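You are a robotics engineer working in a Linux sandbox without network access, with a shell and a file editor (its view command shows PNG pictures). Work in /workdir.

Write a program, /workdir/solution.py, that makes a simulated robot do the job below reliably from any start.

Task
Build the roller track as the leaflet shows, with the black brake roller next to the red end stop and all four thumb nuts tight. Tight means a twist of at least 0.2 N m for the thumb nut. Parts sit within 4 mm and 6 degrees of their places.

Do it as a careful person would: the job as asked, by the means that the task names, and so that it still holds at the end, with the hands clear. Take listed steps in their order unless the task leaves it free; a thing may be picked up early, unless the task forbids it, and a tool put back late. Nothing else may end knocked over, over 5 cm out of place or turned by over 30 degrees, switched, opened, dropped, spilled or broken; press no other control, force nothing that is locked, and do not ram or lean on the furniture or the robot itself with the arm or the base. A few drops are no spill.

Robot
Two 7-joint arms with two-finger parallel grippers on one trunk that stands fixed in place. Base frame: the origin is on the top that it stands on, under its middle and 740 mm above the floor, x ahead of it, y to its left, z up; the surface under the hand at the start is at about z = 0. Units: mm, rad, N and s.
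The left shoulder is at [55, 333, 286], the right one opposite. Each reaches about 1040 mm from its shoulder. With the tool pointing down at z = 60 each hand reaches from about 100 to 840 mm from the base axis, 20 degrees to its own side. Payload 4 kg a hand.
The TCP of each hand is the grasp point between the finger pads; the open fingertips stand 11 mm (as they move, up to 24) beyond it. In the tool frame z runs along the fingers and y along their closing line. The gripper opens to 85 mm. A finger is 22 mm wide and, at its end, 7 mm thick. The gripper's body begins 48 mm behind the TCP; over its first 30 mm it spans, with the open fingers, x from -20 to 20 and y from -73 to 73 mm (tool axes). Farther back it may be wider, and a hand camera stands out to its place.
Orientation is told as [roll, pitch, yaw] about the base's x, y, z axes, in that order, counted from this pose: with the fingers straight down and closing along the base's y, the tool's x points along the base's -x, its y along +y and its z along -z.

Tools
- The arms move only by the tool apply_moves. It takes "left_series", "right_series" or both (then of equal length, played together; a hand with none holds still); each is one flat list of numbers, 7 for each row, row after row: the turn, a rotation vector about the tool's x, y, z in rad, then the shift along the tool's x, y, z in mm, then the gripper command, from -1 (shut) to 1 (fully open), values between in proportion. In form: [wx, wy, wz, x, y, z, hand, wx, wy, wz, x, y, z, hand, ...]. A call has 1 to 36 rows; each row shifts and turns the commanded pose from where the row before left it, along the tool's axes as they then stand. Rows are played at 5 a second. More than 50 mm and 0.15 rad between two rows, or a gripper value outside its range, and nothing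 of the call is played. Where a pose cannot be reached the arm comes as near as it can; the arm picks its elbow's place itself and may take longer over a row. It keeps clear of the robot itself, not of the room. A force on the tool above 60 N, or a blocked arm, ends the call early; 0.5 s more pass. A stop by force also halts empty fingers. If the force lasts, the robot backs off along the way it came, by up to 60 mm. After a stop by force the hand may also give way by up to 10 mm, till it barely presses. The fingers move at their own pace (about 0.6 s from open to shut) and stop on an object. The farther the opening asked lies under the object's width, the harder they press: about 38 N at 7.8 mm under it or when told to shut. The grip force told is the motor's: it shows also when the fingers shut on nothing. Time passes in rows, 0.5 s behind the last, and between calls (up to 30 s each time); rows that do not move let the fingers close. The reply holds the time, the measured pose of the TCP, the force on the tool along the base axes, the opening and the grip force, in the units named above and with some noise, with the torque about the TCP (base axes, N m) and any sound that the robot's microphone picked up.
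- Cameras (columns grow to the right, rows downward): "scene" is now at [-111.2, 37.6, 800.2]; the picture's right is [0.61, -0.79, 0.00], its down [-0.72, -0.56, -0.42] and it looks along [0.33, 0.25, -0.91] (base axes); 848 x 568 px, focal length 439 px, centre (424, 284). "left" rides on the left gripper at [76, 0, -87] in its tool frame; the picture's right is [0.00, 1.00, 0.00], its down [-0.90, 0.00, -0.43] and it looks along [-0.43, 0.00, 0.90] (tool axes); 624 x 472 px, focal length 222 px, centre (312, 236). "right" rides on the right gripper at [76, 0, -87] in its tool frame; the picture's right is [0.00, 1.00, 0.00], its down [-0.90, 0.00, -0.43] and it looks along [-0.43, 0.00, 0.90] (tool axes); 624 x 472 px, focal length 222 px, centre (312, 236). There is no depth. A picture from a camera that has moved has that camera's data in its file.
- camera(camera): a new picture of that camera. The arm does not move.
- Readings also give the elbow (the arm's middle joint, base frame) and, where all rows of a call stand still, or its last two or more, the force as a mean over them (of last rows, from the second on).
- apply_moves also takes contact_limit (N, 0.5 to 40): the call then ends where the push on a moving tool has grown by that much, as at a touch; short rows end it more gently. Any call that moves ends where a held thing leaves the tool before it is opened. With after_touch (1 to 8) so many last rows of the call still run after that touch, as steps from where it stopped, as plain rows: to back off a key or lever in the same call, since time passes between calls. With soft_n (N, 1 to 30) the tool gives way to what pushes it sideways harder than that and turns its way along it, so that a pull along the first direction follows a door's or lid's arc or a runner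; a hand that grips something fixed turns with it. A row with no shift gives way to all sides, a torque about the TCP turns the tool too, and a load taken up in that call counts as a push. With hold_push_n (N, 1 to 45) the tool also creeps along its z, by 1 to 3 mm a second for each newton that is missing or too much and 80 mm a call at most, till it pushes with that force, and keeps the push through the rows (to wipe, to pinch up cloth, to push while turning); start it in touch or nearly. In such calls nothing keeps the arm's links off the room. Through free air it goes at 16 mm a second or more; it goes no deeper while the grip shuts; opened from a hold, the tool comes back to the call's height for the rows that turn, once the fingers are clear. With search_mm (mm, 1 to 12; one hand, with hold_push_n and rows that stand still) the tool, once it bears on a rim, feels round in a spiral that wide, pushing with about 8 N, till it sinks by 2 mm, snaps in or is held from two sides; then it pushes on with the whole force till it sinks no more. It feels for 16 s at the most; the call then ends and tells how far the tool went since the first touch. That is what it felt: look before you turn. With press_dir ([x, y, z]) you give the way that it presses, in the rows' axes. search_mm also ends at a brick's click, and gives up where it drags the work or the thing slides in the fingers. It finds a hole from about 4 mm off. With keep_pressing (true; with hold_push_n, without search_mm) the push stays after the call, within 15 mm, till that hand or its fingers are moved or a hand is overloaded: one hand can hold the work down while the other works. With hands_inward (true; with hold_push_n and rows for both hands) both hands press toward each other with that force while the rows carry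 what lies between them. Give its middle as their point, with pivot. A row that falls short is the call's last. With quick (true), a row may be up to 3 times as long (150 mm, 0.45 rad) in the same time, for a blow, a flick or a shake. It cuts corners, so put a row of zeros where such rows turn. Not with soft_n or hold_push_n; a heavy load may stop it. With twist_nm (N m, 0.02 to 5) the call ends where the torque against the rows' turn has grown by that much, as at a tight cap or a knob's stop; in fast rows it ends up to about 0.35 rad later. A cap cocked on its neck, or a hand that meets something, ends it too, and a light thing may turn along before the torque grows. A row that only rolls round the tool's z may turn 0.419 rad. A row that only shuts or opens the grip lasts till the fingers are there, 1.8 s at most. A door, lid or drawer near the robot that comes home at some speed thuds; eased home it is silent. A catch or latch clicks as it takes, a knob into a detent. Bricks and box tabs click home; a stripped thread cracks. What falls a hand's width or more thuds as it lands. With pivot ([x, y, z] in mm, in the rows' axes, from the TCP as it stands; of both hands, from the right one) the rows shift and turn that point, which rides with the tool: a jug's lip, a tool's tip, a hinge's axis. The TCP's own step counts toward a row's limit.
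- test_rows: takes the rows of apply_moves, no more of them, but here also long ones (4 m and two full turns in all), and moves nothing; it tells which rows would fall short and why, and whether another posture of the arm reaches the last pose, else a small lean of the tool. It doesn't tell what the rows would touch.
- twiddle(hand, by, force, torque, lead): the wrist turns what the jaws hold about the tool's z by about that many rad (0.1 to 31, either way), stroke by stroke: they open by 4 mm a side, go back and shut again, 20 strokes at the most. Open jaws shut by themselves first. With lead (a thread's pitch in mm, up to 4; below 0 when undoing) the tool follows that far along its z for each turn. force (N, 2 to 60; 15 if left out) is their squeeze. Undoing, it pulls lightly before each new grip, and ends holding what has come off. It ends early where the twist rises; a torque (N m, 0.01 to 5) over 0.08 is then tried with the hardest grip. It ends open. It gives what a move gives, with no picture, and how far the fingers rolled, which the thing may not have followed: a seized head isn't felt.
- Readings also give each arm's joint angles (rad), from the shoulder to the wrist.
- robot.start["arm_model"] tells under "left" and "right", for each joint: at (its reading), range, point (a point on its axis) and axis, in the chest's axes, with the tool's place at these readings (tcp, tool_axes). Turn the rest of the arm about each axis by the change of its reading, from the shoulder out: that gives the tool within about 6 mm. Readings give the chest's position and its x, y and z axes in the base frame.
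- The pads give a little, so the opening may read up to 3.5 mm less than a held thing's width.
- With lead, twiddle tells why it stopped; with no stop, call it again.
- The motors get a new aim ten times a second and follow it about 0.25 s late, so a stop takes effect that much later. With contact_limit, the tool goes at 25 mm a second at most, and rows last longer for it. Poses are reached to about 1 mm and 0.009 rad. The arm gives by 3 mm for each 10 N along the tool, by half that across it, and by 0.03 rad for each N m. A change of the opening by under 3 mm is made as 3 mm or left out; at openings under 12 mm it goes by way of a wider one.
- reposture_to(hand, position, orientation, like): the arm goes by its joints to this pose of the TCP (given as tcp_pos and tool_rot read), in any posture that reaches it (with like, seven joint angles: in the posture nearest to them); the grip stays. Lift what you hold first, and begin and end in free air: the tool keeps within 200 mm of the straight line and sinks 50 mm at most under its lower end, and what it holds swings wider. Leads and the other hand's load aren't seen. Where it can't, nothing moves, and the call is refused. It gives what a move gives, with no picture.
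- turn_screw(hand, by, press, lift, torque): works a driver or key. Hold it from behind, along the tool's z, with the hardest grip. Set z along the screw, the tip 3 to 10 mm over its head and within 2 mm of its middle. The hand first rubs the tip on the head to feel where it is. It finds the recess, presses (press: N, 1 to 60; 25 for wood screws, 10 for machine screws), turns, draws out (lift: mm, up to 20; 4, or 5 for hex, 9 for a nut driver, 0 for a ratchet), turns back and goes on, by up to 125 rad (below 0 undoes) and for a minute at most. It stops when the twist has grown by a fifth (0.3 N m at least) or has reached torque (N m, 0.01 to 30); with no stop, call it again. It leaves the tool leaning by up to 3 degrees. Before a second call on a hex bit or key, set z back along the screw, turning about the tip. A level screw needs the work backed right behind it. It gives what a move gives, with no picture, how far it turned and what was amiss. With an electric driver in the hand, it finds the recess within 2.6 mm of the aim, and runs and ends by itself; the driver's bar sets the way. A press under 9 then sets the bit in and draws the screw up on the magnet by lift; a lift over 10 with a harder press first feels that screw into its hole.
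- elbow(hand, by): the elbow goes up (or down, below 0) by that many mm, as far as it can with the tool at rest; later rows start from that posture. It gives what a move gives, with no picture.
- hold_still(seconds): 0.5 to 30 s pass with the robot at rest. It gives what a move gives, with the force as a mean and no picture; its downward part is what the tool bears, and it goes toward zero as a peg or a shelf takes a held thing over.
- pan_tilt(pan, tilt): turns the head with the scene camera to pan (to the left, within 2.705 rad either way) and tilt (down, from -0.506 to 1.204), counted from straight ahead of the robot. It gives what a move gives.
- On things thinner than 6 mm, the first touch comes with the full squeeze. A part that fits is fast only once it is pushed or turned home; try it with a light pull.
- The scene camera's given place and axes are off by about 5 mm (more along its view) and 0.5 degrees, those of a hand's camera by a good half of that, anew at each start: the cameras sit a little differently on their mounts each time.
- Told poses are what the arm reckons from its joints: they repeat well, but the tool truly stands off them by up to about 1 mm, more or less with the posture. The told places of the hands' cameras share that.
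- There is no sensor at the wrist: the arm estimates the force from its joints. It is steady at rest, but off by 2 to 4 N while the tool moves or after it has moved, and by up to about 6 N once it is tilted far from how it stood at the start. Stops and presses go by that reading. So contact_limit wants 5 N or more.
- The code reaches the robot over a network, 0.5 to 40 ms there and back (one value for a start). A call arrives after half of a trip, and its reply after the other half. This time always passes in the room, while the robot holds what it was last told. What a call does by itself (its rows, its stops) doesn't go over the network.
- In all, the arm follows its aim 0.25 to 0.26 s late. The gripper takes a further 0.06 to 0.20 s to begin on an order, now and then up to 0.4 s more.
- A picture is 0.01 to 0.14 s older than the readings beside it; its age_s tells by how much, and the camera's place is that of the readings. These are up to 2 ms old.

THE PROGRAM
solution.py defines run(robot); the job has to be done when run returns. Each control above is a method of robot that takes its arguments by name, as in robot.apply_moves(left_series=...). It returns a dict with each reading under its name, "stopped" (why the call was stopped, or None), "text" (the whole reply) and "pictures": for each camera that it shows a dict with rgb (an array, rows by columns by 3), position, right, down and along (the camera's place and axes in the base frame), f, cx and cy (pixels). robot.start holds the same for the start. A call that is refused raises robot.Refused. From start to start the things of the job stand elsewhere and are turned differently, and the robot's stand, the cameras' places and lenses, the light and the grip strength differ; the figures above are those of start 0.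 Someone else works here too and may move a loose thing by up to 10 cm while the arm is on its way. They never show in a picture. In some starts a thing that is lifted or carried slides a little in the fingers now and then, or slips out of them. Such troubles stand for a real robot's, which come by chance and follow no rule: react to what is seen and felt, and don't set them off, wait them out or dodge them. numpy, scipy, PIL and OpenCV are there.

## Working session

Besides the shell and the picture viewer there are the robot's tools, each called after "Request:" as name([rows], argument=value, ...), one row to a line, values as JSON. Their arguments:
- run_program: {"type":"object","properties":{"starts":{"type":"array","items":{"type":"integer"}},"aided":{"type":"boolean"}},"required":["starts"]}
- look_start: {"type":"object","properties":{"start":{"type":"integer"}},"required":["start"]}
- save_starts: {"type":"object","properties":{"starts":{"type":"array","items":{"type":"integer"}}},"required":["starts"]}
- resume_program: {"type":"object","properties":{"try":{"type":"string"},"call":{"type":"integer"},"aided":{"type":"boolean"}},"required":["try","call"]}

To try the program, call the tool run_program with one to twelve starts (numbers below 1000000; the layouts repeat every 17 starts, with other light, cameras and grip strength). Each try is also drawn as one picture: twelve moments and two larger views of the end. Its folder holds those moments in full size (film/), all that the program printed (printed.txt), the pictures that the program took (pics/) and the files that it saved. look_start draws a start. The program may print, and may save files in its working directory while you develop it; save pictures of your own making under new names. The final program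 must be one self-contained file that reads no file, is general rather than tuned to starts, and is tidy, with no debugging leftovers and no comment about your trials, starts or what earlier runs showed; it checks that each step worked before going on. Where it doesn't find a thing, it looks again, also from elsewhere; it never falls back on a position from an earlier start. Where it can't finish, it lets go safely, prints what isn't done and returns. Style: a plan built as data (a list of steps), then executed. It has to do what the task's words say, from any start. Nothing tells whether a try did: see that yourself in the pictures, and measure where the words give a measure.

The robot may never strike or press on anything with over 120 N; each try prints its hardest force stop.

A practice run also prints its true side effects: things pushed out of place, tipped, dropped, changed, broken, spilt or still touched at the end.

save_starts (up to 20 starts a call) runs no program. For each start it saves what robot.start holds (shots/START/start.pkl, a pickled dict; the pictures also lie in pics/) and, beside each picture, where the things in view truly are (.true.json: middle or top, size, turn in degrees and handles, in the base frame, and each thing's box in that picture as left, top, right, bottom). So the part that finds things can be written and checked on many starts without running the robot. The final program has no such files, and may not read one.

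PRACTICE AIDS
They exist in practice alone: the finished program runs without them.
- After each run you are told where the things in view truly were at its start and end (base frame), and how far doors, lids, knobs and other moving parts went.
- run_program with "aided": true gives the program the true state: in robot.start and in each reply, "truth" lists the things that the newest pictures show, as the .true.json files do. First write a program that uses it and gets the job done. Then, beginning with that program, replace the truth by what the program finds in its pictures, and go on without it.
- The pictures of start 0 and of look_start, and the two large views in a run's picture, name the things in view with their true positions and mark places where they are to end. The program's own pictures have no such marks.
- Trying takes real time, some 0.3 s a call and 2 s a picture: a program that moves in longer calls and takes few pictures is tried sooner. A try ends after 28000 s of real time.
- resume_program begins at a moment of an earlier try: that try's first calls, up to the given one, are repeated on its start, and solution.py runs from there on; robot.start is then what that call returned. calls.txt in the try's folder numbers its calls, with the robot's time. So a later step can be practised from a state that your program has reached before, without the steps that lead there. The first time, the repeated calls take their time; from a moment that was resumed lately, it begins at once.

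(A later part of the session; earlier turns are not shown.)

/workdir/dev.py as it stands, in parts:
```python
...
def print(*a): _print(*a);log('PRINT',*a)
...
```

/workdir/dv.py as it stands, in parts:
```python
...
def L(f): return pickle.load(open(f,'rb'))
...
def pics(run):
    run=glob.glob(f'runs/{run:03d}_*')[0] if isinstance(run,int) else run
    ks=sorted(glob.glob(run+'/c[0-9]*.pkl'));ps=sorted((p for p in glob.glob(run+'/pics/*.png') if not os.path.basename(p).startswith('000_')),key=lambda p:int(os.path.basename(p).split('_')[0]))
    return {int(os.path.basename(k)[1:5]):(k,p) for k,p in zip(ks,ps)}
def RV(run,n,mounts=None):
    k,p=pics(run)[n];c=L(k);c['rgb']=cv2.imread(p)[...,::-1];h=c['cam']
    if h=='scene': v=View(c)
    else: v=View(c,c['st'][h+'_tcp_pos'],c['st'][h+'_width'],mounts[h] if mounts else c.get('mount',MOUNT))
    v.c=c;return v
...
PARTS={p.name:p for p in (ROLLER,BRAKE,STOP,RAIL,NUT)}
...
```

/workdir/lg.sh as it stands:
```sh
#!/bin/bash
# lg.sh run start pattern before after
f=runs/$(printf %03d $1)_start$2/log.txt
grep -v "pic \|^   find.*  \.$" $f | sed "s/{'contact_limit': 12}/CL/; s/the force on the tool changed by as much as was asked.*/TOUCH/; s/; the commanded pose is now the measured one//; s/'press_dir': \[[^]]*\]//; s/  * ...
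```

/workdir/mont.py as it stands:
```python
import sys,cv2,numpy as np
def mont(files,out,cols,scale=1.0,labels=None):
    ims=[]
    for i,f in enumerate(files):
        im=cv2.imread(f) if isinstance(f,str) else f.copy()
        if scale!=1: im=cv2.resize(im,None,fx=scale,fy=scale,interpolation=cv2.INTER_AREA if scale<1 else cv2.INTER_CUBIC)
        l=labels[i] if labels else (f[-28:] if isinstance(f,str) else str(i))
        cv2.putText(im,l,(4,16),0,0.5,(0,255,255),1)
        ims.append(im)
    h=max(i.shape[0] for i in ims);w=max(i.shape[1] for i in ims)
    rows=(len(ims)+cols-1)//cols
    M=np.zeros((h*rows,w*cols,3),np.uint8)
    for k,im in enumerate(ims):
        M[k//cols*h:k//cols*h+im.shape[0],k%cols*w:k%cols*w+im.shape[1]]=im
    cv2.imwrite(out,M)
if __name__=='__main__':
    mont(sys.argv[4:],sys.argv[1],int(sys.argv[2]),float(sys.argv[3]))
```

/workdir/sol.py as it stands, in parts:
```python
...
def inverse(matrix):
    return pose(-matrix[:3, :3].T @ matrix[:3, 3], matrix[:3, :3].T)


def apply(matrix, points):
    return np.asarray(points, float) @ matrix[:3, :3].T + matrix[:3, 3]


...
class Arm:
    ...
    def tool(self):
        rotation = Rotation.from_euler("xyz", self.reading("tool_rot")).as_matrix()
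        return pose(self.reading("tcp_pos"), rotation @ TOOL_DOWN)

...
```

```bash
cd /workdir && ./lg.sh 13 7 "PRINT fit thumb" 16 0; echo; ./lg.sh 13 12 "PRINT tighten" 17 5; echo; W=260 ./lg.sh 13 14 "PRINT fit track roller 4" 7 0
```

```text
 choose left -1.04 [ 129.6 -149.5 8.1 135.3 0. ] lean -0.4 off -7 relay False
 [168 l 2 t=199.9] [ 133.3 -153.5 48.3] w 36.1 0.0 F [ 0.3 -1. 1.5] Tz -0.06 q [ 1.2 1. -0.3 -0.6] 
 [169 l 4 t=201.3] CL [ 133.7 -152.9 30.3] w 36.1 0.0 F [-0.4 -1.2 1.8] Tz -0.16 q [ 1.2 1. -0.3 -0.6] 
 [170 l 1 t=202.4] [ 133.7 -153. 30.5] w 26.9 41.5 F [-0.4 -1.1 2.6] Tz -0.16 q [ 1.2 1. -0.3 -0.6] 
 measure_load [ 4. 0.2 22. 0.5 403.4 -0.1] change [-2.1 0.3 3.4] err [ 0.1 -0.5 0.7]
 [172 l 23 t=207.6] [220.8 325. 112.7] w 26.9 42.3 F [ 0.4 -0.8 -1. ] Tz -0.18 q [ 0. 0.4 0. -0. ] 
 measure_load [ -1.7 0.1 28.7 0.2 336.9 -0.1] change [ 7.9 -4. -66.6] err [-7. 0. -3.1]
 seat_in [0. 0. 0. 0. 0. 0.]
 [174 l 2 t=208.9] [248.7 324.2 99.2] w 26.9 41.5 F [ 0.6 -1.7 -0.9] Tz 0.1 q [ 0. 0.4 0. -0. ] 
 [175 l 3 t=210.0] [248.5 323. 101.1] w 26.9 41.8 F [ 0.1 -1.6 -1.9] Tz -0.04 q [ 0. 0.4 0. -0. ] 
 [176 l 3 t=211.2] CL [249. 323. 92.2] w 26.9 41.8 F [-0.6 -1.5 0.4] Tz -0.07 q [ 0. 0.4 0. -0. ] stopped in row 3 (left hand): TOUCH
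 [177 l 4 t=212.6] {'hold_push_n': 8, } [248.9 322.9 92.2] w 26.9 42.2 F [ 0.4 -0.8 6.5] Tz -0.09 q [ 0. 0.4 0. -0. ] 
 [178 l 4 t=219.5] {'hold_push_n': 8, , 'search_mm': 4} [252.6 323.9 85.2] w 26.9 41.6 F [ 1.3 -1.1 0.3] Tz 0.02 q [0. 0.4 0. 0. ] the left tool went since the first touch: [3.9, 0.6, -7.0] 
 [179 l 1 t=220.4] [252.6 323.9 85.1] w 35.6 0.0 F [ 1.1 -1.2 -0.7] Tz 0.02 q [0. 0.4 0. 0. ] 
 [180 l 2 t=221.4] [252.8 324. 120. ] w 35.6 0.0 F [ 0.7 -2. -0.9] Tz -0.18 q [0. 0.3 0. 0. ] 
 seated fit thumb nut 1 NONE err [-92.8 2.2 45.9]
PRINT fit thumb nut 1: the thumb nut is not in its seat

 [283 l 1 t=511.6] [240.4 361.3 81. ] w 36.1 0.2 F [1.1 1.1 0.5] Tz 0.12 q [-0.1 0.5 -0.5 0. ] 
 stroke 2.6 twist -0.01
 [284 l 36 t=520.1] [243.4 363.9 84.2] w 25.5 27.1 F [ 4.5 1.1 -0.1] Tz 0.15 q [-0.2 0.5 -0.4 -0.1] 
 [285 l 4 t=521.4] [240.5 361.3 84. ] w 25.5 26.8 F [3.1 1.3 0.6] Tz 0.11 q [-0. 0.5 -0.5 0. ] 
 [286 l 1 t=522.3] [239.8 361.9 84.4] w 35.6 0.0 F [0.3 0.9 0.8] Tz 0.15 q [-0.1 0.5 -0.5 0. ] 
 stroke 2.6 twist -0.04
 [287 l 36 t=531.0] [243.5 364. 85.3] w 26.0 26.8 F [4.6 1.4 0.3] Tz 0.18 q [-0.2 0.5 -0.4 -0.1] 
 [288 l 4 t=532.3] [240.3 361.1 85.3] w 26.0 26.5 F [ 5.3 1. -0.1] Tz 0.18 q [-0.1 0.5 -0.5 0. ] 
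 [289 l 1 t=533.2] [239. 361. 86.] w 36.1 0.0 F [ 2. 1.1 -0.8] Tz 0.14 q [-0.1 0.5 -0.5 0. ] 
 stroke 2.6 twist 0.04
 [290 l 36 t=542.0] [243.6 364. 87.2] w 26.8 26.7 F [4.4 1.8 0. ] Tz 0.12 q [-0.2 0.5 -0.4 -0.1] 
 [291 l 4 t=543.3] [240.5 360.8 87.2] w 26.8 27.2 F [4.4 0.5 0.6] Tz 0.1 q [-0.1 0.5 -0.5 0. ] 
 [292 l 1 t=544.2] [238.3 361.4 88.1] w 35.6 0.2 F [1.5 0.5 0.2] Tz 0.01 q [-0.1 0.5 -0.5 0. ] 
 stroke 2.6 twist 0.09
 [293 l 36 t=552.7] [244. 363.1 93.5] w 0.0 17.2 F [ 5.1 -0.8 12.6] Tz 0.14 q [-0.2 0.5 -0.4 -0. ] 
 [294 l 4 t=554.0] [240.2 359.9 93.4] w 0.0 17.6 F [ 5.4 0.8 12.3] Tz -0.01 q [-0.1 0.4 -0.5 0. ] 
 [295 l 1 t=555.6] [240. 359.8 93.4] w 36.1 0.1 F [-0.3 0.5 0.2] Tz 0.02 q [-0.1 0.4 -0.5 0. ] 
PRINT tighten thumb nut 3: the fingers did not get the nut
 [296 l 1 t=556.5] [240. 359.8 93.4] w 42.9 0.0 F [-0.3 0.4 0.2] Tz 0.03 q [-0.1 0.4 -0.5 0. ] 
 [297 l 2 t=557.5] [237.8 360.4 124.5] w 42.9 0.1 F [0.7 0.4 0.2] Tz -0.01 q [-0.1 0.3 -0.6 0.2] 
 seated tighten thumb nut 3 [ 0.6 1.5 -2. 0. -0. 0.4] err [ 1.7 -1.3 1.1]
 [299 l 1 t=558.8] [237.9 358.8 113.5] w 36.1 0.1 F [0.5 0.2 1.1] Tz 0.27 q [-0.1 0.4 -0.6 0.1] 
 [300 l 3 t=559.9] [241.6 360.5 102.9] w 36.1 0.0 F [0.2 0.4 0.8] Tz 0.07 q [-0.1 0.4 -0.5 0.1] 

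 test right hand would fall short: row 4, 5, 6, 7 (row 4: the arm would meet the other arm; short by 24.0 mm and 0.244 rad; another posture of the arm reaches the last pose)
 test right hand would fall short: row 4, 5, 6, 7, 8, 9, 10 (row 4: the arm would meet the other arm; short by 24.0 mm and 0.244 rad; no clear posture reaches the last pose from here; it does with the tool turned by [0.192, 0.192, 0.0] rad about the base axes)
 choose none
 [151 r 30 t=140.4] [ 378. -157.8 215.8] w 85.1 0.0 F [ 1.2 0.2 -0.6] Tz 0.07 q [ 1.4 0.5 1.3 -1.8] 
 [153 r 10 t=143.4] [ 385.8 -511.1 215.5] w 85.1 0.0 F [ 0.8 -0.1 -0.7] Tz 0.12 q [ 0.4 0.6 1.4 -1.7] 
 [155 r 36 t=151.9] [221.8 74. 220.4] w 85.1 0.1 F [ 1.8 -1.3 -0.2] Tz -0.03 q [1.3 0.5 0.1 0.1] 
 [156 r 19 t=154.0] [-98.4 97.9 224.2] w 85.1 0.0 F [ 1.1 -1.2 -0.6] Tz 0.0 q [ 1.9 0.5 -0.1 -0.2] right hand out of reach, approached as far as the arm can: row 8 (row 8: the arm would meet the robot's body; short by 5.0 mm and 0.0 rad)
PRINT fit track roller 4: out of reach
```

```bash
cd /workdir && cat > t10.py <<'EOF'
from dv import *
for run in sorted(glob.glob('runs/013_*')):
    prev=None;o=[]
    for n,(k,p) in pics(run).items():
        c=L(k)
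        if c['cam']=='scene' or c['st'][c['cam']+'_finger_force']<8: prev=None;continue
        v=RV(run,n)
        al=[(np.linalg.norm(np.array(x['centre'])-v.tool[:3,3]),x) for x in c['truth'] if x['name'] in PARTS]
        d,x=min(al,key=lambda a:a[0]);h=apply(inverse(v.tool),x['centre'])
        if prev is not None and np.abs(h-prev).max()>2: o.append(f"{n} {x['name'][-5:]} {(h-prev).round(1)} tilt {x.get('tilt')}")
        prev=h
    print(run[5:],'; '.join(o))
EOF
python3 t10.py
```

```text
013_start0 58 oller [-0.  -0.5  2.6] tilt 92
013_start1 
013_start12 
013_start14 
013_start15 
013_start2 
013_start3 179  rail [ 0.2  0.1 -3.4] tilt 4; 186  rail [ 0.3 -0.1 -4.2] tilt 4; 196  rail [ 0.6  0.2 -3.4] tilt 5
013_start4 
013_start5 
013_start7 
013_start8 201  rail [ 1.3 -0.3  8.6] tilt 9
013_start9 
```

```bash
cd /workdir && W=150 ./lg.sh 13 12 "== 15" 0 32 | grep -v stroke; grep -n "^28[3-6]\b" runs/013_start12/calls.txt | cut -c1-420; head -3 runs/013_start12/calls.txt | cut -c1-300; W=170 ./lg.sh 13 8 "PRINT.*60 N" 4 0 2
```

```text
== 15 tighten thumb nut 3 call 273 t=474.5 cpu=22
 seated tighten thumb nut 3 [-1.3 1.4 0.7 0. 0. 0.6] err [1.7 0.6 0.9]
 [274 l 1 t=475.4] [246.2 368.5 102.6] w 36.3 0.0 F [-0.1 1. -1. ] Tz 0.29 q [-0.4 0.5 -0.4 -0.1] 
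 [275 l 5 t=476.9] CL [246.1 368.2 79. ] w 36.3 0.0 F [-0.5 -0.1 0.3] Tz 0.26 q [-0.4 0.5 -0.4 -0.2] 
 [276 l 32 t=484.6] [240.9 360.6 78.5] w 25.3 26.7 F [-3.8 -3.4 0.5] Tz 0.21 q [-0.1 0.5 -0.5 -0. ] 
 [277 l 1 t=486.1] [241. 360.5 78.5] w 36.3 0.0 F [0.3 0.3 0.3] Tz 0.12 q [-0.1 0.5 -0.5 -0. ] 
 [278 l 36 t=495.4] [243.6 364.1 80.5] w 26.4 26.4 F [ 0.5 0. -2.5] Tz 0.18 q [-0.2 0.5 -0.4 -0.1] 
 [279 l 4 t=496.8] [240.5 361.3 80.6] w 26.4 26.7 F [-2.5 -2.9 -3. ] Tz 0.16 q [-0.1 0.5 -0.5 0. ] 
 [280 l 1 t=499.1] [240.6 361.1 79.5] w 36.3 0.0 F [-0.5 -0.3 1. ] Tz 0.14 q [-0. 0.5 -0.5 -0. ] 
 [281 l 36 t=508.2] [243.5 364.2 82.1] w 26.8 27.2 F [ 1.5 -0.2 -3.3] Tz 0.06 q [-0.2 0.5 -0.4 -0.1] 
 [282 l 4 t=509.5] [240.4 361.1 82.3] w 26.8 26.7 F [ 2. -1.8 -2.7] Tz 0.11 q [-0.1 0.5 -0.5 0. ] 
 [283 l 1 t=511.6] [240.4 361.3 81. ] w 36.1 0.2 F [1.1 1.1 0.5] Tz 0.12 q [-0.1 0.5 -0.5 0. ] 
 [284 l 36 t=520.1] [243.4 363.9 84.2] w 25.5 27.1 F [ 4.5 1.1 -0.1] Tz 0.15 q [-0.2 0.5 -0.4 -0.1] 
 [285 l 4 t=521.4] [240.5 361.3 84. ] w 25.5 26.8 F [3.1 1.3 0.6] Tz 0.11 q [-0. 0.5 -0.5 0. ] 
 [286 l 1 t=522.3] [239.8 361.9 84.4] w 35.6 0.0 F [0.3 0.9 0.8] Tz 0.15 q [-0.1 0.5 -0.5 0. ] 
 [287 l 36 t=531.0] [243.5 364. 85.3] w 26.0 26.8 F [4.6 1.4 0.3] Tz 0.18 q [-0.2 0.5 -0.4 -0.1] 
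 [288 l 4 t=532.3] [240.3 361.1 85.3] w 26.0 26.5 F [ 5.3 1. -0.1] Tz 0.18 q [-0.1 0.5 -0.5 0. ] 
 [289 l 1 t=533.2] [239. 361. 86.] w 36.1 0.0 F [ 2. 1.1 -0.8] Tz 0.14 q [-0.1 0.5 -0.5 0. ] 
 [290 l 36 t=542.0] [243.6 364. 87.2] w 26.8 26.7 F [4.4 1.8 0. ] Tz 0.12 q [-0.2 0.5 -0.4 -0.1] 
 [291 l 4 t=543.3] [240.5 360.8 87.2] w 26.8 27.2 F [4.4 0.5 0.6] Tz 0.1 q [-0.1 0.5 -0.5 0. ] 
 [292 l 1 t=544.2] [238.3 361.4 88.1] w 35.6 0.2 F [1.5 0.5 0.2] Tz 0.01 q [-0.1 0.5 -0.5 0. ] 
 [293 l 36 t=552.7] [244. 363.1 93.5] w 0.0 17.2 F [ 5.1 -0.8 12.6] Tz 0.14 q [-0.2 0.5 -0.4 -0. ] 
 [294 l 4 t=554.0] [240.2 359.9 93.4] w 0.0 17.6 F [ 5.4 0.8 12.3] Tz -0.01 q [-0.1 0.4 -0.5 0. ] 
 [295 l 1 t=555.6] [240. 359.8 93.4] w 36.1 0.1 F [-0.3 0.5 0.2] Tz 0.02 q [-0.1 0.4 -0.5 0. ] 
PRINT tighten thumb nut 3: the fingers did not get the nut
 [296 l 1 t=556.5] [240. 359.8 93.4] w 42.9 0.0 F [-0.3 0.4 0.2] Tz 0.03 q [-0.1 0.4 -0.5 0. ] 
 [297 l 2 t=557.5] [237.8 360.4 124.5] w 42.9 0.1 F [0.7 0.4 0.2] Tz -0.01 q [-0.1 0.3 -0.6 0.2] 
283:283 511.6 s apply_moves
284:284 520.1 s apply_moves
285:285 521.4 s apply_moves
286:286 522.3 s apply_moves
1 3.0 s apply_moves
2 5.7 s apply_moves
3 5.8 s camera
 [303 l 1 t=511.1] [241.5 416.4 80.9] w 35.6 0.1 F [1.6 2.4 1.2] Tz 0.27 q [ 0. 0.4 -0. 0.3] 
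 stroke 2.8 twist 0.60
 [304 l 36 t=517.4] [240.7 434.9 90.2] w 0.0 35.9 F [-0.9 0.9 0.5] Tz -0.01 q [-0.6 0.5 0.3 -0.1] stops so far: 1, the hardest at 60 N | stopped in row 26 (left hand): th
 [305 l 1 t=518.5] [240.6 434.8 90.1] w 36.0 0.0 F [-1.4 1.2 -0.5] Tz -0.01 q [-0.6 0.5 0.3 -0.1] stops so far: 1, the hardest at 60 N
PRINT tighten thumb nut 1: stopped in row 26 (left hand): the force on the tool passed its limit at 60 N (the readings are from after the stop)
--
 [371 l 4 t=666.7] CL [238.3 117.3 89.4] w 26.8 43.5 F [1.1 1. 2.4] Tz 0.14 q [ 0.2 0.5 -1. 1.3] stops so far: 1, the hardest at 60 N | stopped in row 2 (left hand): TOUC
 [372 l 4 t=668.0] {'hold_push_n': 8, } [238.4 117.2 89.3] w 26.8 43.6 F [0.9 1.8 8.4] Tz 0.14 q [ 0.2 0.5 -1. 1.3] stops so far: 1, the hardest at 60 N
 [373 l 4 t=673.0] {'hold_push_n': 8, , 'search_mm': 4} [236. 117.9 82.6] w 26.8 43.6 F [-1. 0.4 1.8] Tz -0.04 q [ 0.2 0.5 -0.9 1.3] the left tool went since the first to
 [374 l 5 t=674.0] [235.3 118.1 88.2] w 26.4 43.9 F [-1.2 -0.4 0.4] Tz 0.03 q [ 0.2 0.5 -1. 1.3] stops so far: 2, the hardest at 60 N | stopped in row 3 (left hand): the 
PRINT fit thumb nut 3: stopped in row 3 (left hand): the force on the tool passed its limit at 60 N (the readings are from after the stop)
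```

```bash
cd /workdir && ls && wc -l src/* && cat src/10_base.py src/15_shapes.py
```

```text
build.py
c13.pkl
cs.py
dev.py
dv.py
ed.py
ev.py
frames.pkl
geo.py
lay.pkl
lay.py
lg.sh
m1.py
m7.pkl
mock.py
mont.py
pics
runs
shots
sol.py
solution.py
src
start0
state007.pkl
t1.py
t10.py
t2.py
t3.py
t4.py
t5.py
t6.py
t7.py
t8.py
t9.py
v
x1.py
x2.py
x3.py
xlib.py
   94 src/10_base.py
  116 src/15_shapes.py
  122 src/20_view.py
   94 src/30_search.py
  166 src/40_fit.py
   49 src/45_room.py
  216 src/50_arm.py
  607 src/60_job.py
 1464 total
"""Build the roller track: rollers, brake roller, end stop, guide rails and thumb nuts.

The frame is found in the pictures and serves to calibrate each hand's camera. Each part is then
measured where it lies, again in the fingers, and once more in its place. Units: mm, rad, N.
"""
from collections import deque
from contextlib import suppress
from dataclasses import dataclass, replace
from functools import cached_property
from itertools import groupby, islice, product

import cv2
import numpy as np
from scipy.sparse.csgraph import dijkstra
from scipy.spatial.transform import Rotation

HANDS = ("left", "right")
UP = np.array([0.0, 0.0, 1.0])
TOOL_DOWN = np.diag([-1.0, 1.0, -1.0])


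class Trouble(Exception):
    """A step did not work out."""


# ---------------------------------------------------------------- poses

def turn(vector):
    return cv2.Rodrigues(np.asarray(vector, float))[0]


def turn_vector(matrix):
    return Rotation.from_matrix(matrix).as_rotvec()


def wrap(angle):
    return (angle + np.pi) % (2 * np.pi) - np.pi


def pose(position, rotation=np.eye(3)):
    matrix = np.eye(4)
    matrix[:3, :3], matrix[:3, 3] = rotation, position
    return matrix


def flat_pose(x, y, z, yaw=0.0):
    return pose([x, y, z], turn(UP * yaw))


def tool_pose(x, y, z, yaw, lean=0.0):
    """Fingers down. The camera's side is opposite to yaw; lean swings it over the fingers."""
    return pose([x, y, z], turn(UP * yaw) @ turn([0, lean, 0]) @ TOOL_DOWN)


def inverse(matrix):
    return pose(-matrix[:3, :3].T @ matrix[:3, 3], matrix[:3, :3].T)


def apply(matrix, points):
    return np.asarray(points, float) @ matrix[:3, :3].T + matrix[:3, 3]


def nudge(step):
    """The pose of a shift and a turn, given as six numbers."""
    return pose(step[:3], turn(step[3:6]))


def raised(matrix, by):
    return pose(UP * by) @ matrix


def heading(matrix):
    """Direction of the pose's x axis in plan."""
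    return np.arctan2(matrix[1, 0], matrix[0, 0])


def tool_yaw(matrix):
    return np.arctan2(-matrix[..., 0, 1], matrix[..., 1, 1])


def apart(a, b):
    """Distance of two poses in plan."""
    return np.hypot(*(a[:2, 3] - b[:2, 3]))


def angle_between(a, b):
    return np.linalg.norm(turn_vector(a[:3, :3].T @ b[:3, :3]))


def ride(poses, points):
    """The points as each of several poses carries them."""
    return points @ np.swapaxes(poses[:, :3, :3], 1, 2) + poses[:, None, :3, 3]


# ---------------------------------------------------------------- the kit (mm)

def box(x0, x1, y0, y1, z0, z1):
    return np.array([[x, y, z] for x in (x0, x1) for y in (y0, y1) for z in (z0, z1)], float)


def rod(radius, start, end, axis):
    """Corners of a cylinder along the x (0) or z (2) axis."""
    angles = np.linspace(0, 2 * np.pi, 32, endpoint=False)
    rim = radius * np.stack([np.cos(angles), np.sin(angles)], 1)
    return np.vstack([np.insert(rim, axis, at, 1) for at in (start, end)])


def grid(xs, ys, zs):
    return np.array([[x, y, z] for x in xs for y in ys for z in zs], float)


# The frame's x runs toward the end stop; its origin is on the table.
BAR_Y, BAR_TOP, BAR_END = 69.0, 40.0, 169.5
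SLOTS = (-125.0, -75.0, -25.0, 25.0, 75.0, 115.0)
STUD_X, STUD_Y, STUD_TOP = 152.0, 68.0, 62.0
STUDS = [(x, y) for x in (-STUD_X, STUD_X) for y in (-STUD_Y, STUD_Y)]
TEETH = list(zip([-BAR_END] + [x + 5.2 for x in SLOTS], [x - 5.2 for x in SLOTS] + [BAR_END]))
FRAME_TOPS = [box(x0, x1, y - 10, y + 10, BAR_TOP, BAR_TOP)[::2]
              for x0, x1 in TEETH for y in (-BAR_Y, BAR_Y)]
FRAME_MODEL = [("metal", FRAME_TOPS, [])]
STUD_MODEL = [("not_yellow", [rod(2.6, 52, STUD_TOP - 0.5, 2)], [])]


@dataclass(frozen=True, eq=False)
class Part:
    """A kind of part. Its origin is its middle, and its x runs along it."""
    name: str
    colour: str
    solids: list         # what shows of it in that colour
    half: tuple          # half length, width and height of its body
    levels: tuple        # heights of its middle where it may lie: first as laid out, then on the frame
    held_width: float
    opening: float       # of the fingers on their way to it
    tip_level: float     # of the fingertips when they hold it
    offsets: tuple = (0,)    # of the grip along it, toward the hand's camera
    symmetry: int = 2        # equal positions in a full turn

    def model(self, eye):
        """(colour, solids, solids that hide them) for a camera at eye, in the part's axes."""
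        if self is NUT:
            return [(self.colour, self.solids, []), ("brass", [rod(5.5, 8, 8, 2)], [])]
        if self in (ROLLER, BRAKE) and abs(eye[0]) > self.half[0] + 2:
            face = [rod(14, *[np.copysign(self.half[0], eye[0])] * 2, 0)]
            return [(self.colour, self.solids, face), ("not_" + self.colour, face, [])]
        return [(self.colour, self.solids, [])]

    @cached_property
    def body(self):
        length, width, height = self.half
        return self.solids + [rod(width, -height, height, 2)] * (self is NUT)

    @cached_property
    def spheres(self):
        """Rows of x, y, z and radius that cover it."""
        length = 0 if self is NUT else max(self.half[0] - 8, 62)
        return np.array([[x, 0, 0, max(self.half[1:])] for x in np.linspace(-length, length, int(length / 12) + 2)])

    @cached_property
    def turns(self):
        return np.array([flat_pose(0, 0, 0, 2 * np.pi * k / self.symmetry) for k in range(self.symmetry)])

    def grip(self, offset, lean):
        """The tool's pose in the part's axes."""
        return (tool_pose(-offset, 0, self.tip_level + 6 + 9 * abs(np.sin(lean)), 0, lean)
                @ flat_pose(0, 0, 6 - finger_tip(self.held_width)))


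ROLLER = Part("track roller", "blue", [rod(14, -53, 53, 0)], (53, 14, 14), (20, 32, 48), 28, 33.5, -8)
BRAKE = Part("brake roller", "black", ROLLER.solids, ROLLER.half, ROLLER.levels, 28, 33.5, -8)
STOP = Part("end stop", "red", [box(-55.3, 55.3, -8, 8, -26, 24.7), box(-72, 72, -4, 4, -14, -1.3)],
            (55, 8, 26), (26, 40, 56), 16, 28, 3)
RAIL = Part("guide rail", "yellow",
            [box(-165.3, 165.3, -10.4, 10.4, -16, -8.2), box(-107.6, 107.6, -5.5, 5.5, -9, 15.5)],
            (165, 10, 16), (16, 56, 72), 12, 24, -4, offsets=(30, 55, 78))
NUT = Part("thumb nut", "nut", [rod(13.3, 8, 8, 2)], (13, 13, 8), (8, 48, 62), 26, 36, -4, symmetry=16)

# The hand camera in the tool's axes, as it is meant to be mounted.
MOUNT = pose([76.2, 0, -86.5], turn([0, -0.4448, 0]) @ turn([0, 0, np.pi / 2]))
UPPER_ARM, FOREARM, WRIST = 420.8, 314.3, 309.5    # from the shoulder to the elbow, to the wrist, to the TCP


def finger_tip(width):
    """How far the fingertips stand beyond the TCP."""
    return np.sqrt(57.5 ** 2 - (width / 2 - 5.7) ** 2) - 33


def gripper_solids(width):
    half, tip = width / 2, finger_tip(width)
    solids = [box(-38, 38, -22, 22, -80, -66), box(-30, 30, -38, 38, -80, -64)]
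    for side in (-1, 1):
        def link(x, y0, y1, z0, z1):
            return box(-x, x, side * y0, side * y1, z0, z1)
        solids += [link(11.5, half - 0.5, half + 8, tip - 38, tip + 0.5),
                   np.vstack([link(14, half, half + 12, tip - 34, tip - 30),
                              link(14, half, half + 32, tip - 57, tip - 46)]),
                   np.vstack([link(20, half, half + 14, tip - 46, tip - 39), link(20, 6, 22, -78, -76)]),
                   np.vstack([link(14, half + 10, half + 32, tip - 57, tip - 46), link(14, 25, 69, -88, -66)])]
    return solids


def hand_spheres(width):
    """Rows of x, y, z and radius that cover the gripper, its camera and the wrist."""
    half, tip = width / 2, finger_tip(width)
    rows = [[0, 0, -z, 47] for z in range(100, 320, 40)] + [[80, 0, -97, 28], [48, 0, -112, 30]]
    for side in (-1, 1):
        rows += [[0, side * (half + 4), tip - 9, 12], [0, side * (half + 4), tip - 28, 12],
                 [0, side * (half + 15), tip - 51, 19], [0, side * 46, -76, 23], [45, side * 18, -165, 34]]
    return np.array(rows, float)
```

```bash
cd /workdir && cat src/20_view.py src/30_search.py
```

```text
# ---------------------------------------------------------------- pictures

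HUES = {"blue": (-1, 0, 1), "not_blue": (1, 0, -1), "yellow": (1, 0, -1), "red": (1, -1, 0)}


def ramp(value, low, high):
    return np.clip((value - low) / (high - low), 0, 1)


class View:
    """A picture with its camera's pose and with colour maps that take the green mat as reference."""

    def __init__(self, picture, tcp=None, width=None, mount=MOUNT):
        """A hand's picture comes with the TCP's position, the opening and the camera's true mount."""
        axes = Rotation.from_matrix(np.stack([picture[name] for name in ("right", "down", "along")], 1))
        self.camera, self.tool, self.width = pose(picture["position"], axes.as_matrix()), None, width
        if tcp is not None:
            self.tool = pose(tcp, axes.as_matrix() @ MOUNT[:3, :3].T)
            self.camera = self.tool @ mount
        self.focal = picture["f"]
        self.centre = np.array([picture["cx"], picture["cy"]]) - 0.5
        self.rgb = np.asarray(picture["rgb"], np.float32)
        self.shape = self.rgb.shape[:2]
        self.found = {}       # part: where it lies in this picture
        self.outdated = []    # places that a later picture has shown

    def project(self, points, camera=None):
        local = apply(inverse(self.camera if camera is None else camera), points)
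        return self.centre + self.focal * local[..., :2] / np.maximum(local[..., 2:], 1e-3)

    def on_level(self, pixels, z):
        plane = (np.asarray(pixels, float) - self.centre) / self.focal
        ray = np.concatenate([plane, np.ones_like(plane[..., :1])], -1) @ self.camera[:3, :3].T
        return self.camera[:3, 3] + ray * (z - self.camera[2, 3]) / np.minimum(ray[..., 2:], -1e-3)

    @staticmethod
    def sample(image, pixels):
        """Bilinear values at an array (rows, columns, 2) of pixels; zero outside the picture."""
        pixels = np.clip(pixels, -9, 9999).astype(np.float32)
        return cv2.remap(image, pixels[..., 0], pixels[..., 1], cv2.INTER_LINEAR)

    def values(self, image, points):
        return self.sample(image, self.project(points)[None])[0]

    @cached_property
    def smooth(self):
        return cv2.GaussianBlur(self.rgb, (0, 0), 0.7)

    @cached_property
    def tones(self):
        """Logarithmic redness, blueness and brightness; all three are zero on the mat."""
        log = np.log(self.smooth + 4)
        tones = np.stack([log[..., 0] - log[..., 1], log[..., 2] - log[..., 1], log[..., 1]], -1)
        few = tones[::3, ::3].reshape(-1, 3)
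        mat = np.array([-0.29, -0.12, 4.7])
        for spread in ([0.13, 0.13, 1.0], [0.06, 0.06, 0.8], [0.05, 0.05, 0.7]):
            near = (np.abs(few - mat) < spread).all(1)
            if near.sum() > 200:
                mat = np.median(few[near], 0)
        return np.moveaxis(tones - mat.astype(np.float32), -1, 0)

    @cached_property
    def free(self):
        """One where the gripper does not hide the scene."""
        free = np.ones(self.shape, np.float32)
        if self.tool is not None:
            for solid in gripper_solids(self.width):
                hull = cv2.convexHull(self.project(apply(self.tool, solid)).astype(np.float32))
                cv2.fillConvexPoly(free, np.round(hull).astype(np.int32), 0)
        return free

    @cached_property
    def mat(self):
        red, blue, light = self.tones
        return ramp(np.hypot(red, blue), 0.19, 0.11) * ramp(light, -1.6, -1.2)

    @cached_property
    def neutral(self):
        red, blue, _ = self.tones
        return ramp(np.hypot(red - 0.24, blue - 0.16), 0.21, 0.12)

    @cached_property
    def metal(self):
        return self.neutral * ramp(self.tones[2], -0.7, -0.4)

    @cached_property
    def black(self):
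        return self.neutral * ramp(self.tones[2], -0.15, -0.5)

    @cached_property
    def yellow(self):
        red, blue, _ = self.tones
        return ramp(blue, -0.2, -0.5) * ramp(red, 0.85, 0.65) * ramp(red, 0.1, 0.25)

    @cached_property
    def red(self):
        return ramp(self.tones[0], 0.6, 0.9)

    @cached_property
    def blue(self):
        return ramp(self.tones[1], 0.33, 0.5) * ramp(self.tones[0], 0.3, 0.15)

    @cached_property
    def nut(self):
        return self.neutral * ramp(self.tones[2], 0.5, 0.1)

    @cached_property
    def brass(self):
        red, blue, light = self.tones
        return ramp(blue - 0.3 * ramp(light, 0.3, 0.7), 0.02, -0.2) * ramp(red, 0.15, 0.3)

    def colour(self, name):
        return 1 - getattr(self, name[4:]) if name.startswith("not_") else getattr(self, name)

    @staticmethod
    def contrast(name, inside, outside):
        """Strength of an edge of that colour. Strong colours go by hue alone, which shadows don't mislead."""
        if name not in HUES:
            return np.linalg.norm(inside - outside, axis=-1)
        return np.maximum((inside - outside) @ HUES[name], 0)


# ---------------------------------------------------------------- coarse search in plan

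class Window:
    """A rectangle of the table, cut into cells; rows are x and columns y."""

    def __init__(self, x, y, half_x, half_y, cell=4.0):
        self.cell = cell
        self.xs, self.ys = np.arange(x - half_x, x + half_x, cell), np.arange(y - half_y, y + half_y, cell)
        self.points = grid(self.xs, self.ys, [0]).reshape(len(self.xs), len(self.ys), 3)

    def show(self, view, image, z):
        """The image as seen from above on the level z."""
        return view.sample(image * view.free, view.project(self.points + UP * z))

    def values(self, cells, points):
        index = np.round((points[..., :2] - self.points[0, 0, :2]) / self.cell).astype(int)
        return cells[np.clip(index[..., 0], 0, len(self.xs) - 1), np.clip(index[..., 1], 0, len(self.ys) - 1)]

    def inside(self, placed, half_x, half_y):
        local = np.abs(apply(inverse(placed), self.points))
        return (local[..., 0] < half_x) & (local[..., 1] < half_y)

    def pale(self, views, z):
        """One where the views show something pale, minus one where they show the mat."""
        seen = sum(self.show(view, np.ones(view.shape, np.float32), z) for view in views)
        return sum(self.show(view, view.metal - view.mat, z) for view in views) / np.maximum(seen, 1)

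    def best_places(self, cells, pattern, yaws, count=1, spacing=30.0):
        """Slide and turn a pattern, a list of (points, weight), over a map. Returns (score, pose) pairs."""
        reach = int(max(np.hypot(*points[:, :2].T).max() for points, _ in pattern) / self.cell) + 2
        best = np.full(cells.shape, -9.0, np.float32)
        best_yaw = np.zeros_like(best)
        for yaw in yaws:
            kernel = np.zeros((2 * reach + 1,) * 2, np.float32)
            for points, weight in pattern:
                index = np.round(apply(flat_pose(0, 0, 0, yaw), points)[:, :2] / self.cell).astype(int) + reach
                np.add.at(kernel, tuple(index.T), weight / len(points))
            score = cv2.filter2D(cells, -1, kernel, borderType=cv2.BORDER_CONSTANT)
            best_yaw[score > best] = yaw
            best = np.maximum(best, score)
        places = []
        for _ in range(count):
            i, j = np.unravel_index(best.argmax(), best.shape)
            places.append((float(best[i, j]), flat_pose(self.xs[i], self.ys[j], 0, float(best_yaw[i, j]))))
            best[self.inside(places[-1][1], *np.broadcast_to(spacing, 2))] = -9
        return places


TABLE = Window(350, 100, 550, 1000)


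def search_frame(views):
    along = np.arange(-165, 166, 3)
    bars = grid(along, (-75, -69, -63, 63, 69, 75), [0])
    beside = np.vstack([grid(along, (-96, -90, 90, 96), [0]), grid(along[14:-14], (-44, -38, 38, 44), [0]),
                        grid((-190, -184, 184, 190), np.arange(-78, 79, 3), [0])])
    pattern = [(bars, 0.5), (beside, -0.5)]
    return TABLE.best_places(TABLE.pale(views, BAR_TOP), pattern, np.radians(np.arange(0, 180, 2)))[0]


def search_leaflets(views, window, frame, back, count):
    """The middles of the lower edges of leaflets; their x points into them. back: bearing of the wall."""
    along = np.arange(-205, 206, 4)
    pattern = [(grid((4, 10, 16, 30), along, [0]), 0.4), (grid((-16, -10, -4), along, [0]), -0.4),
               (grid((4, 10), (-202, -196, -190, 190, 196, 202), [0]), 0.1),
               (grid((0, 6), (-232, -226, -220, 220, 226, 232), [0]), -0.1)]
    pale = window.pale(views, 0) * ~window.inside(frame, 180, 88)
    return window.best_places(pale, pattern, back + np.radians(np.arange(-30, 31, 2)), count, (400, 300))


def search_nuts(view):
    """Likely places of nuts as (score, pose): they show as a brass spot within a grey ring."""
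    _, _, stats, centres = cv2.connectedComponentsWithStats((view.brass * view.free > 0.4).astype(np.uint8))
    tops = view.on_level(centres[1:][stats[1:, cv2.CC_STAT_AREA] >= 4], 2 * NUT.half[2])
    grey = view.nut * view.free
    places = [(view.values(grey, top + rod(10.5, 0, 0, 2)).mean(), flat_pose(*top[:2], NUT.half[2])) for top in tops]
    return sorted(places, key=lambda place: -place[0])[:8]


def search_part(view, part, window, allowed):
    """Likely places of a long part as (score, pose), the best first. allowed: the cells where it may lie."""
    level = part.levels[0]
    colour = window.show(view, view.colour(part.colour), level)
    cells = np.where(allowed, colour / np.maximum(colour + window.show(view, view.mat, level), 0.8), 0)
    length, width, _ = part.half
    along, across = np.arange(-length + 4, length - 3, 2.0), np.linspace(-0.6, 0.6, 5) * width
    ends = np.array([-16, -11, 11, 16]) + np.array([-1, -1, 1, 1]) * max(length, 58)
    pattern = [(grid(along, across, [0]), 1.0), (grid(ends, across, [0]), -0.4),
               (grid(along, (-20, 20) if part in (ROLLER, BRAKE) else (-26, -22, 22, 26), [0]), -0.6)]
    yaws = np.arange(0, np.pi, min(0.1, 6 / length))
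    places = window.best_places(cells.astype(np.float32), pattern, yaws, 8, (1.6 * length, width + 10))
    return [(score, raised(place, level)) for score, place in places]
```

```bash
cd /workdir && cat src/40_fit.py src/45_room.py
```

```text
# ---------------------------------------------------------------- fitting outlines

def hulls_of(view, solids, placed, camera=None):
    """For each convex solid in front of the camera: its outline's corners in the model and in pixels."""
    to_camera = inverse(view.camera if camera is None else camera) @ placed
    for solid in solids:
        if apply(to_camera, solid)[:, 2].min() > 15:
            pixels = view.project(apply(placed, solid), camera)
            order = cv2.convexHull(pixels.astype(np.float32), returnPoints=False)[:, 0]
            yield solid[order], pixels[order]


def silhouette(view, things, grow=0):
    """Mask of (solids, pose) pairs."""
    mask = np.zeros(view.shape, np.float32)
    for solids, placed in things:
        for _, pixels in hulls_of(view, solids, placed):
            cv2.fillConvexPoly(mask, np.round(np.clip(pixels, -9999, 9999) * 8).astype(np.int32), 1, shift=3)
    return cv2.dilate(mask, np.ones((2 * grow + 1,) * 2, np.uint8)) if grow else mask


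def outline(view, solids, placed, clear, spacing=3.0):
    """Points along the visible outline of a model, with their outward normals in the picture."""
    hulls = list(hulls_of(view, solids, placed))
    points, normals, owners = [np.zeros((0, 3))], [np.zeros((0, 2))], [np.zeros(0, int)]
    for index, (corners, pixels) in enumerate(hulls):
        sides = np.roll(pixels, -1, 0) - pixels
        lengths = np.hypot(*sides.T) + 1e-9
        marks = np.concatenate([[0], np.cumsum(lengths)])
        at = np.arange(spacing / 2, marks[-1], max(spacing, marks[-1] / 600))
        side = np.searchsorted(marks, at) - 1
        share = ((at - marks[side]) / lengths[side])[:, None]
        points.append(corners[side] * (1 - share) + np.roll(corners, -1, 0)[side] * share)
        normals.append(sides[side, ::-1] * [1, -1] / lengths[side, None])
        owners.append(np.full(len(at), index))
    points, normals, owners = map(np.concatenate, (points, normals, owners))
    if not len(points):
        return points, normals
    at = view.project(apply(placed, points))
    keep = view.sample(clear, at[None])[0] > 0.99
    keep &= (at > 4).all(1) & (at < np.array(view.shape[::-1]) - 5).all(1)
    for index, (_, pixels) in enumerate(hulls):
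        sides = np.roll(pixels, -1, 0) - pixels
        outward = sides[:, ::-1] * [1, -1] / (np.hypot(*sides.T)[:, None] + 1e-9)
        covered = ((at + normals) @ outward.T - (pixels * outward).sum(1)).max(1) < 0
        keep &= ~covered | (owners == index)
    return points[keep], normals[keep]


class Edges:
    """Where the outline of a model was met in one picture."""

    def __init__(self, view, solids, placed, colour, reach, hidden=None):
        clear = view.free if hidden is None else view.free * (1 - hidden)
        clear = cv2.erode(clear, np.ones((5, 5), np.uint8))
        points, normals = outline(view, solids, placed, clear)
        self.view, self.expected = view, len(points)
        self.points, self.normals, self.targets = points, normals, normals
        if not len(points):
            return
        steps = np.arange(-reach - 2.5, reach + 2.6, 0.5)
        pixels = view.project(apply(placed, points))
        lines = pixels[:, None] + steps[None, :, None] * normals[:, None]
        tint = view.sample(view.smooth, lines)
        slope = view.contrast(colour, tint[:, 4:-6], tint[:, 6:-4])
        member, shown = view.sample(view.colour(colour), lines), view.sample(clear, lines)
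        inside, outside = member[:, 1:-9], member[:, 9:-1]
        score = np.sqrt(slope) * inside * (1 - outside * (0.6 if colour == "metal" else 1.0)) * shown[:, 5:-5]
        score *= 1 - 0.4 * (steps[5:-5] / reach) ** 2
        rows, best = np.arange(len(points)), score.argmax(1)
        good = score[rows, best] > 0.9
        last = slope.shape[1] - 2
        for _ in range(2):
            best = np.clip(best, 1, last)
            best = best + np.stack([slope[rows, best + k] for k in (-1, 0, 1)]).argmax(0) - 1
        best = np.clip(best, 1, last)
        left, middle, right = (slope[rows, best + k] for k in (-1, 0, 1))
        fine = np.clip(0.5 * (left - right) / np.minimum(left - 2 * middle + right, -1e-6), -1, 1)
        found = pixels + (steps[5:-5][best] + 0.5 * fine)[:, None] * normals
        self.points, self.normals, self.targets = points[good], normals[good], found[good]

    def misfit(self, placed, camera=None):
        return ((self.view.project(apply(placed, self.points), camera) - self.targets) * self.normals).sum(1)

    def hits(self, placed, camera=None):
        return int((np.abs(self.misfit(placed, camera)) < 1.0).sum())


def solve(misfit, spread, start, scale, worth=150):
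    """Robust least squares for parameters that are expected within spread of zero.

    Neighbouring edge points share their errors, so all together count as worth points at most."""
    x = np.array(start, float) / spread
    for _ in range(5):
        residual = misfit(x * spread)
        slopes = np.stack([misfit((x + 1e-3 * unit) * spread) - residual for unit in np.eye(len(x))], 1) / 1e-3
        weight = worth / max(worth, len(residual)) / (1 + (residual / scale) ** 2) ** 1.5
        x -= np.linalg.solve((slopes.T * weight) @ slopes + np.eye(len(x)), slopes.T @ (weight * residual) + x)
    return x * spread


def fit(view, model, guess, spread, reaches=(8, 5, 3, 2), hidden=()):
    """Refine a pose. spread: six expected errors in the model's axes; hidden: (solids, pose) in the way.

    Returns the pose, and the share of its visible outline that the picture bears out."""
    spread = np.maximum(spread, 1e-5)
    covered = silhouette(view, hidden, 1)
    step, edges = np.zeros(6), []
    for reach in reaches:
        placed = guess @ nudge(step)
        edges = [Edges(view, solids, placed, colour, reach, np.maximum(covered, silhouette(view, [(before, placed)])))
                 for colour, solids, before in model]
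        step = solve(lambda x: np.concatenate([e.misfit(guess @ nudge(x)) for e in edges]), spread, step, reach / 3)
    placed = guess @ nudge(step)
    return placed, sum(e.hits(placed) for e in edges) / (8 + sum(e.expected for e in edges))


def fit_part(view, part, guess, spread, reaches=(8, 5, 3, 2), hidden=()):
    return fit(view, part.model(apply(inverse(guess), view.camera[:3, 3])), guess, spread, reaches, hidden)


def filling(view, part, placed, hidden=()):
    """How much of the part's visible shape has its colour."""
    shape = silhouette(view, [(part.solids, placed)]) * view.free * (1 - silhouette(view, hidden))
    colour = np.maximum(view.nut, view.brass) if part is NUT else view.colour(part.colour)
    return float((shape * colour).sum() / (shape.sum() + 3))


def stop_end_votes(views, frame):
    """Above zero if the narrow last tooth is at the frame's +x end."""
    votes = 0.0
    for view in views:
        slope = np.hypot(*[np.linalg.norm(np.gradient(view.smooth, axis=k), axis=2) for k in (0, 1)])
        for x, sign in ((109.8, 1), (-130.2, 1), (-109.8, -1), (130.2, -1)):
            for y in (-BAR_Y, BAR_Y):
                points = apply(frame, grid(x + np.arange(-1.5, 1.6, 0.5), y + np.arange(-6, 7, 2), [BAR_TOP]))
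                if view.values(view.free, points).min() > 0.9:
                    votes += sign * (np.log(2 + view.values(slope, points).reshape(7, 7).mean(1).max()) - 2)
    return votes


def calibrate(views, frame, doubt):
    """Find the error of a hand camera's mount together with the frame's pose, which is doubt mm off."""
    spread = np.array([4, 4, 7, 0.006, 0.006, 0.006, doubt, doubt, 0.3, 1e-4, 1e-4, doubt / 200]
                      + [0.3, 0.3, 0.3, 7e-4, 7e-4, 7e-4] * len(views))
    start = [view.camera for view in views]
    x, edges = np.zeros(len(spread)), []

    def cameras(x):
        return [camera @ nudge(x[:6]) @ nudge(x[12 + 6 * i:18 + 6 * i]) for i, camera in enumerate(start)]

    def misfit(x):
        placed = frame @ nudge(x[6:12])
        return np.concatenate([e.misfit(placed, camera) for e, camera in zip(edges, cameras(x))])

    for reach in (10, 8, 5, 3, 2, 2):
        edges = [Edges(view, FRAME_TOPS, frame @ nudge(x[6:12]), "metal", reach) for view in views]
        x = solve(misfit, spread, x, reach / 3, 200 * len(views))
        for view, camera in zip(views, cameras(x)):
            view.camera = camera
    share = (np.abs(misfit(x)) < 1).sum() / max(1, sum(e.expected for e in edges))
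    for view, camera in zip(views, start):
        view.camera = camera
    return nudge(x[:6]), frame @ nudge(x[6:12]), share


# ---------------------------------------------------------------- what stands in the way

class Room:
    """Tall things that hands and loads keep clear of, and the cells where the mat is bare."""

    def __init__(self, shoulders):
        self.posts = np.array([[*shoulder[:2], 52.0] for shoulder in shoulders] + [[10.0, 0.0, 55.0]])
        self.leaflets = []
        self.wall = None
        self.bare = np.zeros(TABLE.points.shape[:2], np.float32)

    def note(self, view):
        """Mat that a view shows is bare; right under a hand's camera, what is not mat is taken."""
        mat = TABLE.show(view, view.mat, 0)
        if view.tool is not None:
            eye = view.camera[:3, 3]
            below = np.linalg.norm(TABLE.points[..., :2] - eye[:2], axis=2) < 0.75 * eye[2]
            self.bare[below & (TABLE.show(view, np.ones(view.shape, np.float32), 0) > 0.99)] = 0
        self.bare = np.maximum(self.bare, mat)

    def find_wall(self, frame):
        """The wall runs along the frame, at the far edge of the mat."""
        back = heading(frame) + np.pi / 2
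        if np.cos(back) < 0:
            back = wrap(back + np.pi)
        depth = apply(inverse(flat_pose(0, 0, 0, back)), TABLE.points[self.bare > 0.8])[:, 0]
        self.wall = flat_pose(0, 0, 0, back) @ flat_pose(np.percentile(depth, 99.7), 0, 0)

    def to_wall(self, points):
        return -apply(inverse(self.wall), points)[..., 0]

    def distance(self, points):
        gaps = [self.to_wall(points)]
        gaps += [np.hypot(points[..., 0] - x, points[..., 1] - y) - radius for x, y, radius in self.posts]
        for leaflet in self.leaflets:
            x, y, z = np.moveaxis(apply(inverse(leaflet), points), -1, 0)
            section = np.maximum(0.342 * z + 0.94 * (np.abs(x - 96) - 96), z - 265)
            beside = np.abs(y) - 210
            gaps.append(np.where((section > 0) & (beside > 0), np.hypot(section, beside), np.maximum(section, beside)))
        return np.min(gaps, 0)

    def clearance(self, tools, spheres):
        """For each tool pose, the least gap between the spheres that ride on it and anything tall."""
        return (self.distance(ride(tools, spheres[:, :3])) - spheres[:, 3]).min(1)

    def is_bare(self, points):
        return TABLE.values(self.bare, points) > 0.4
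```

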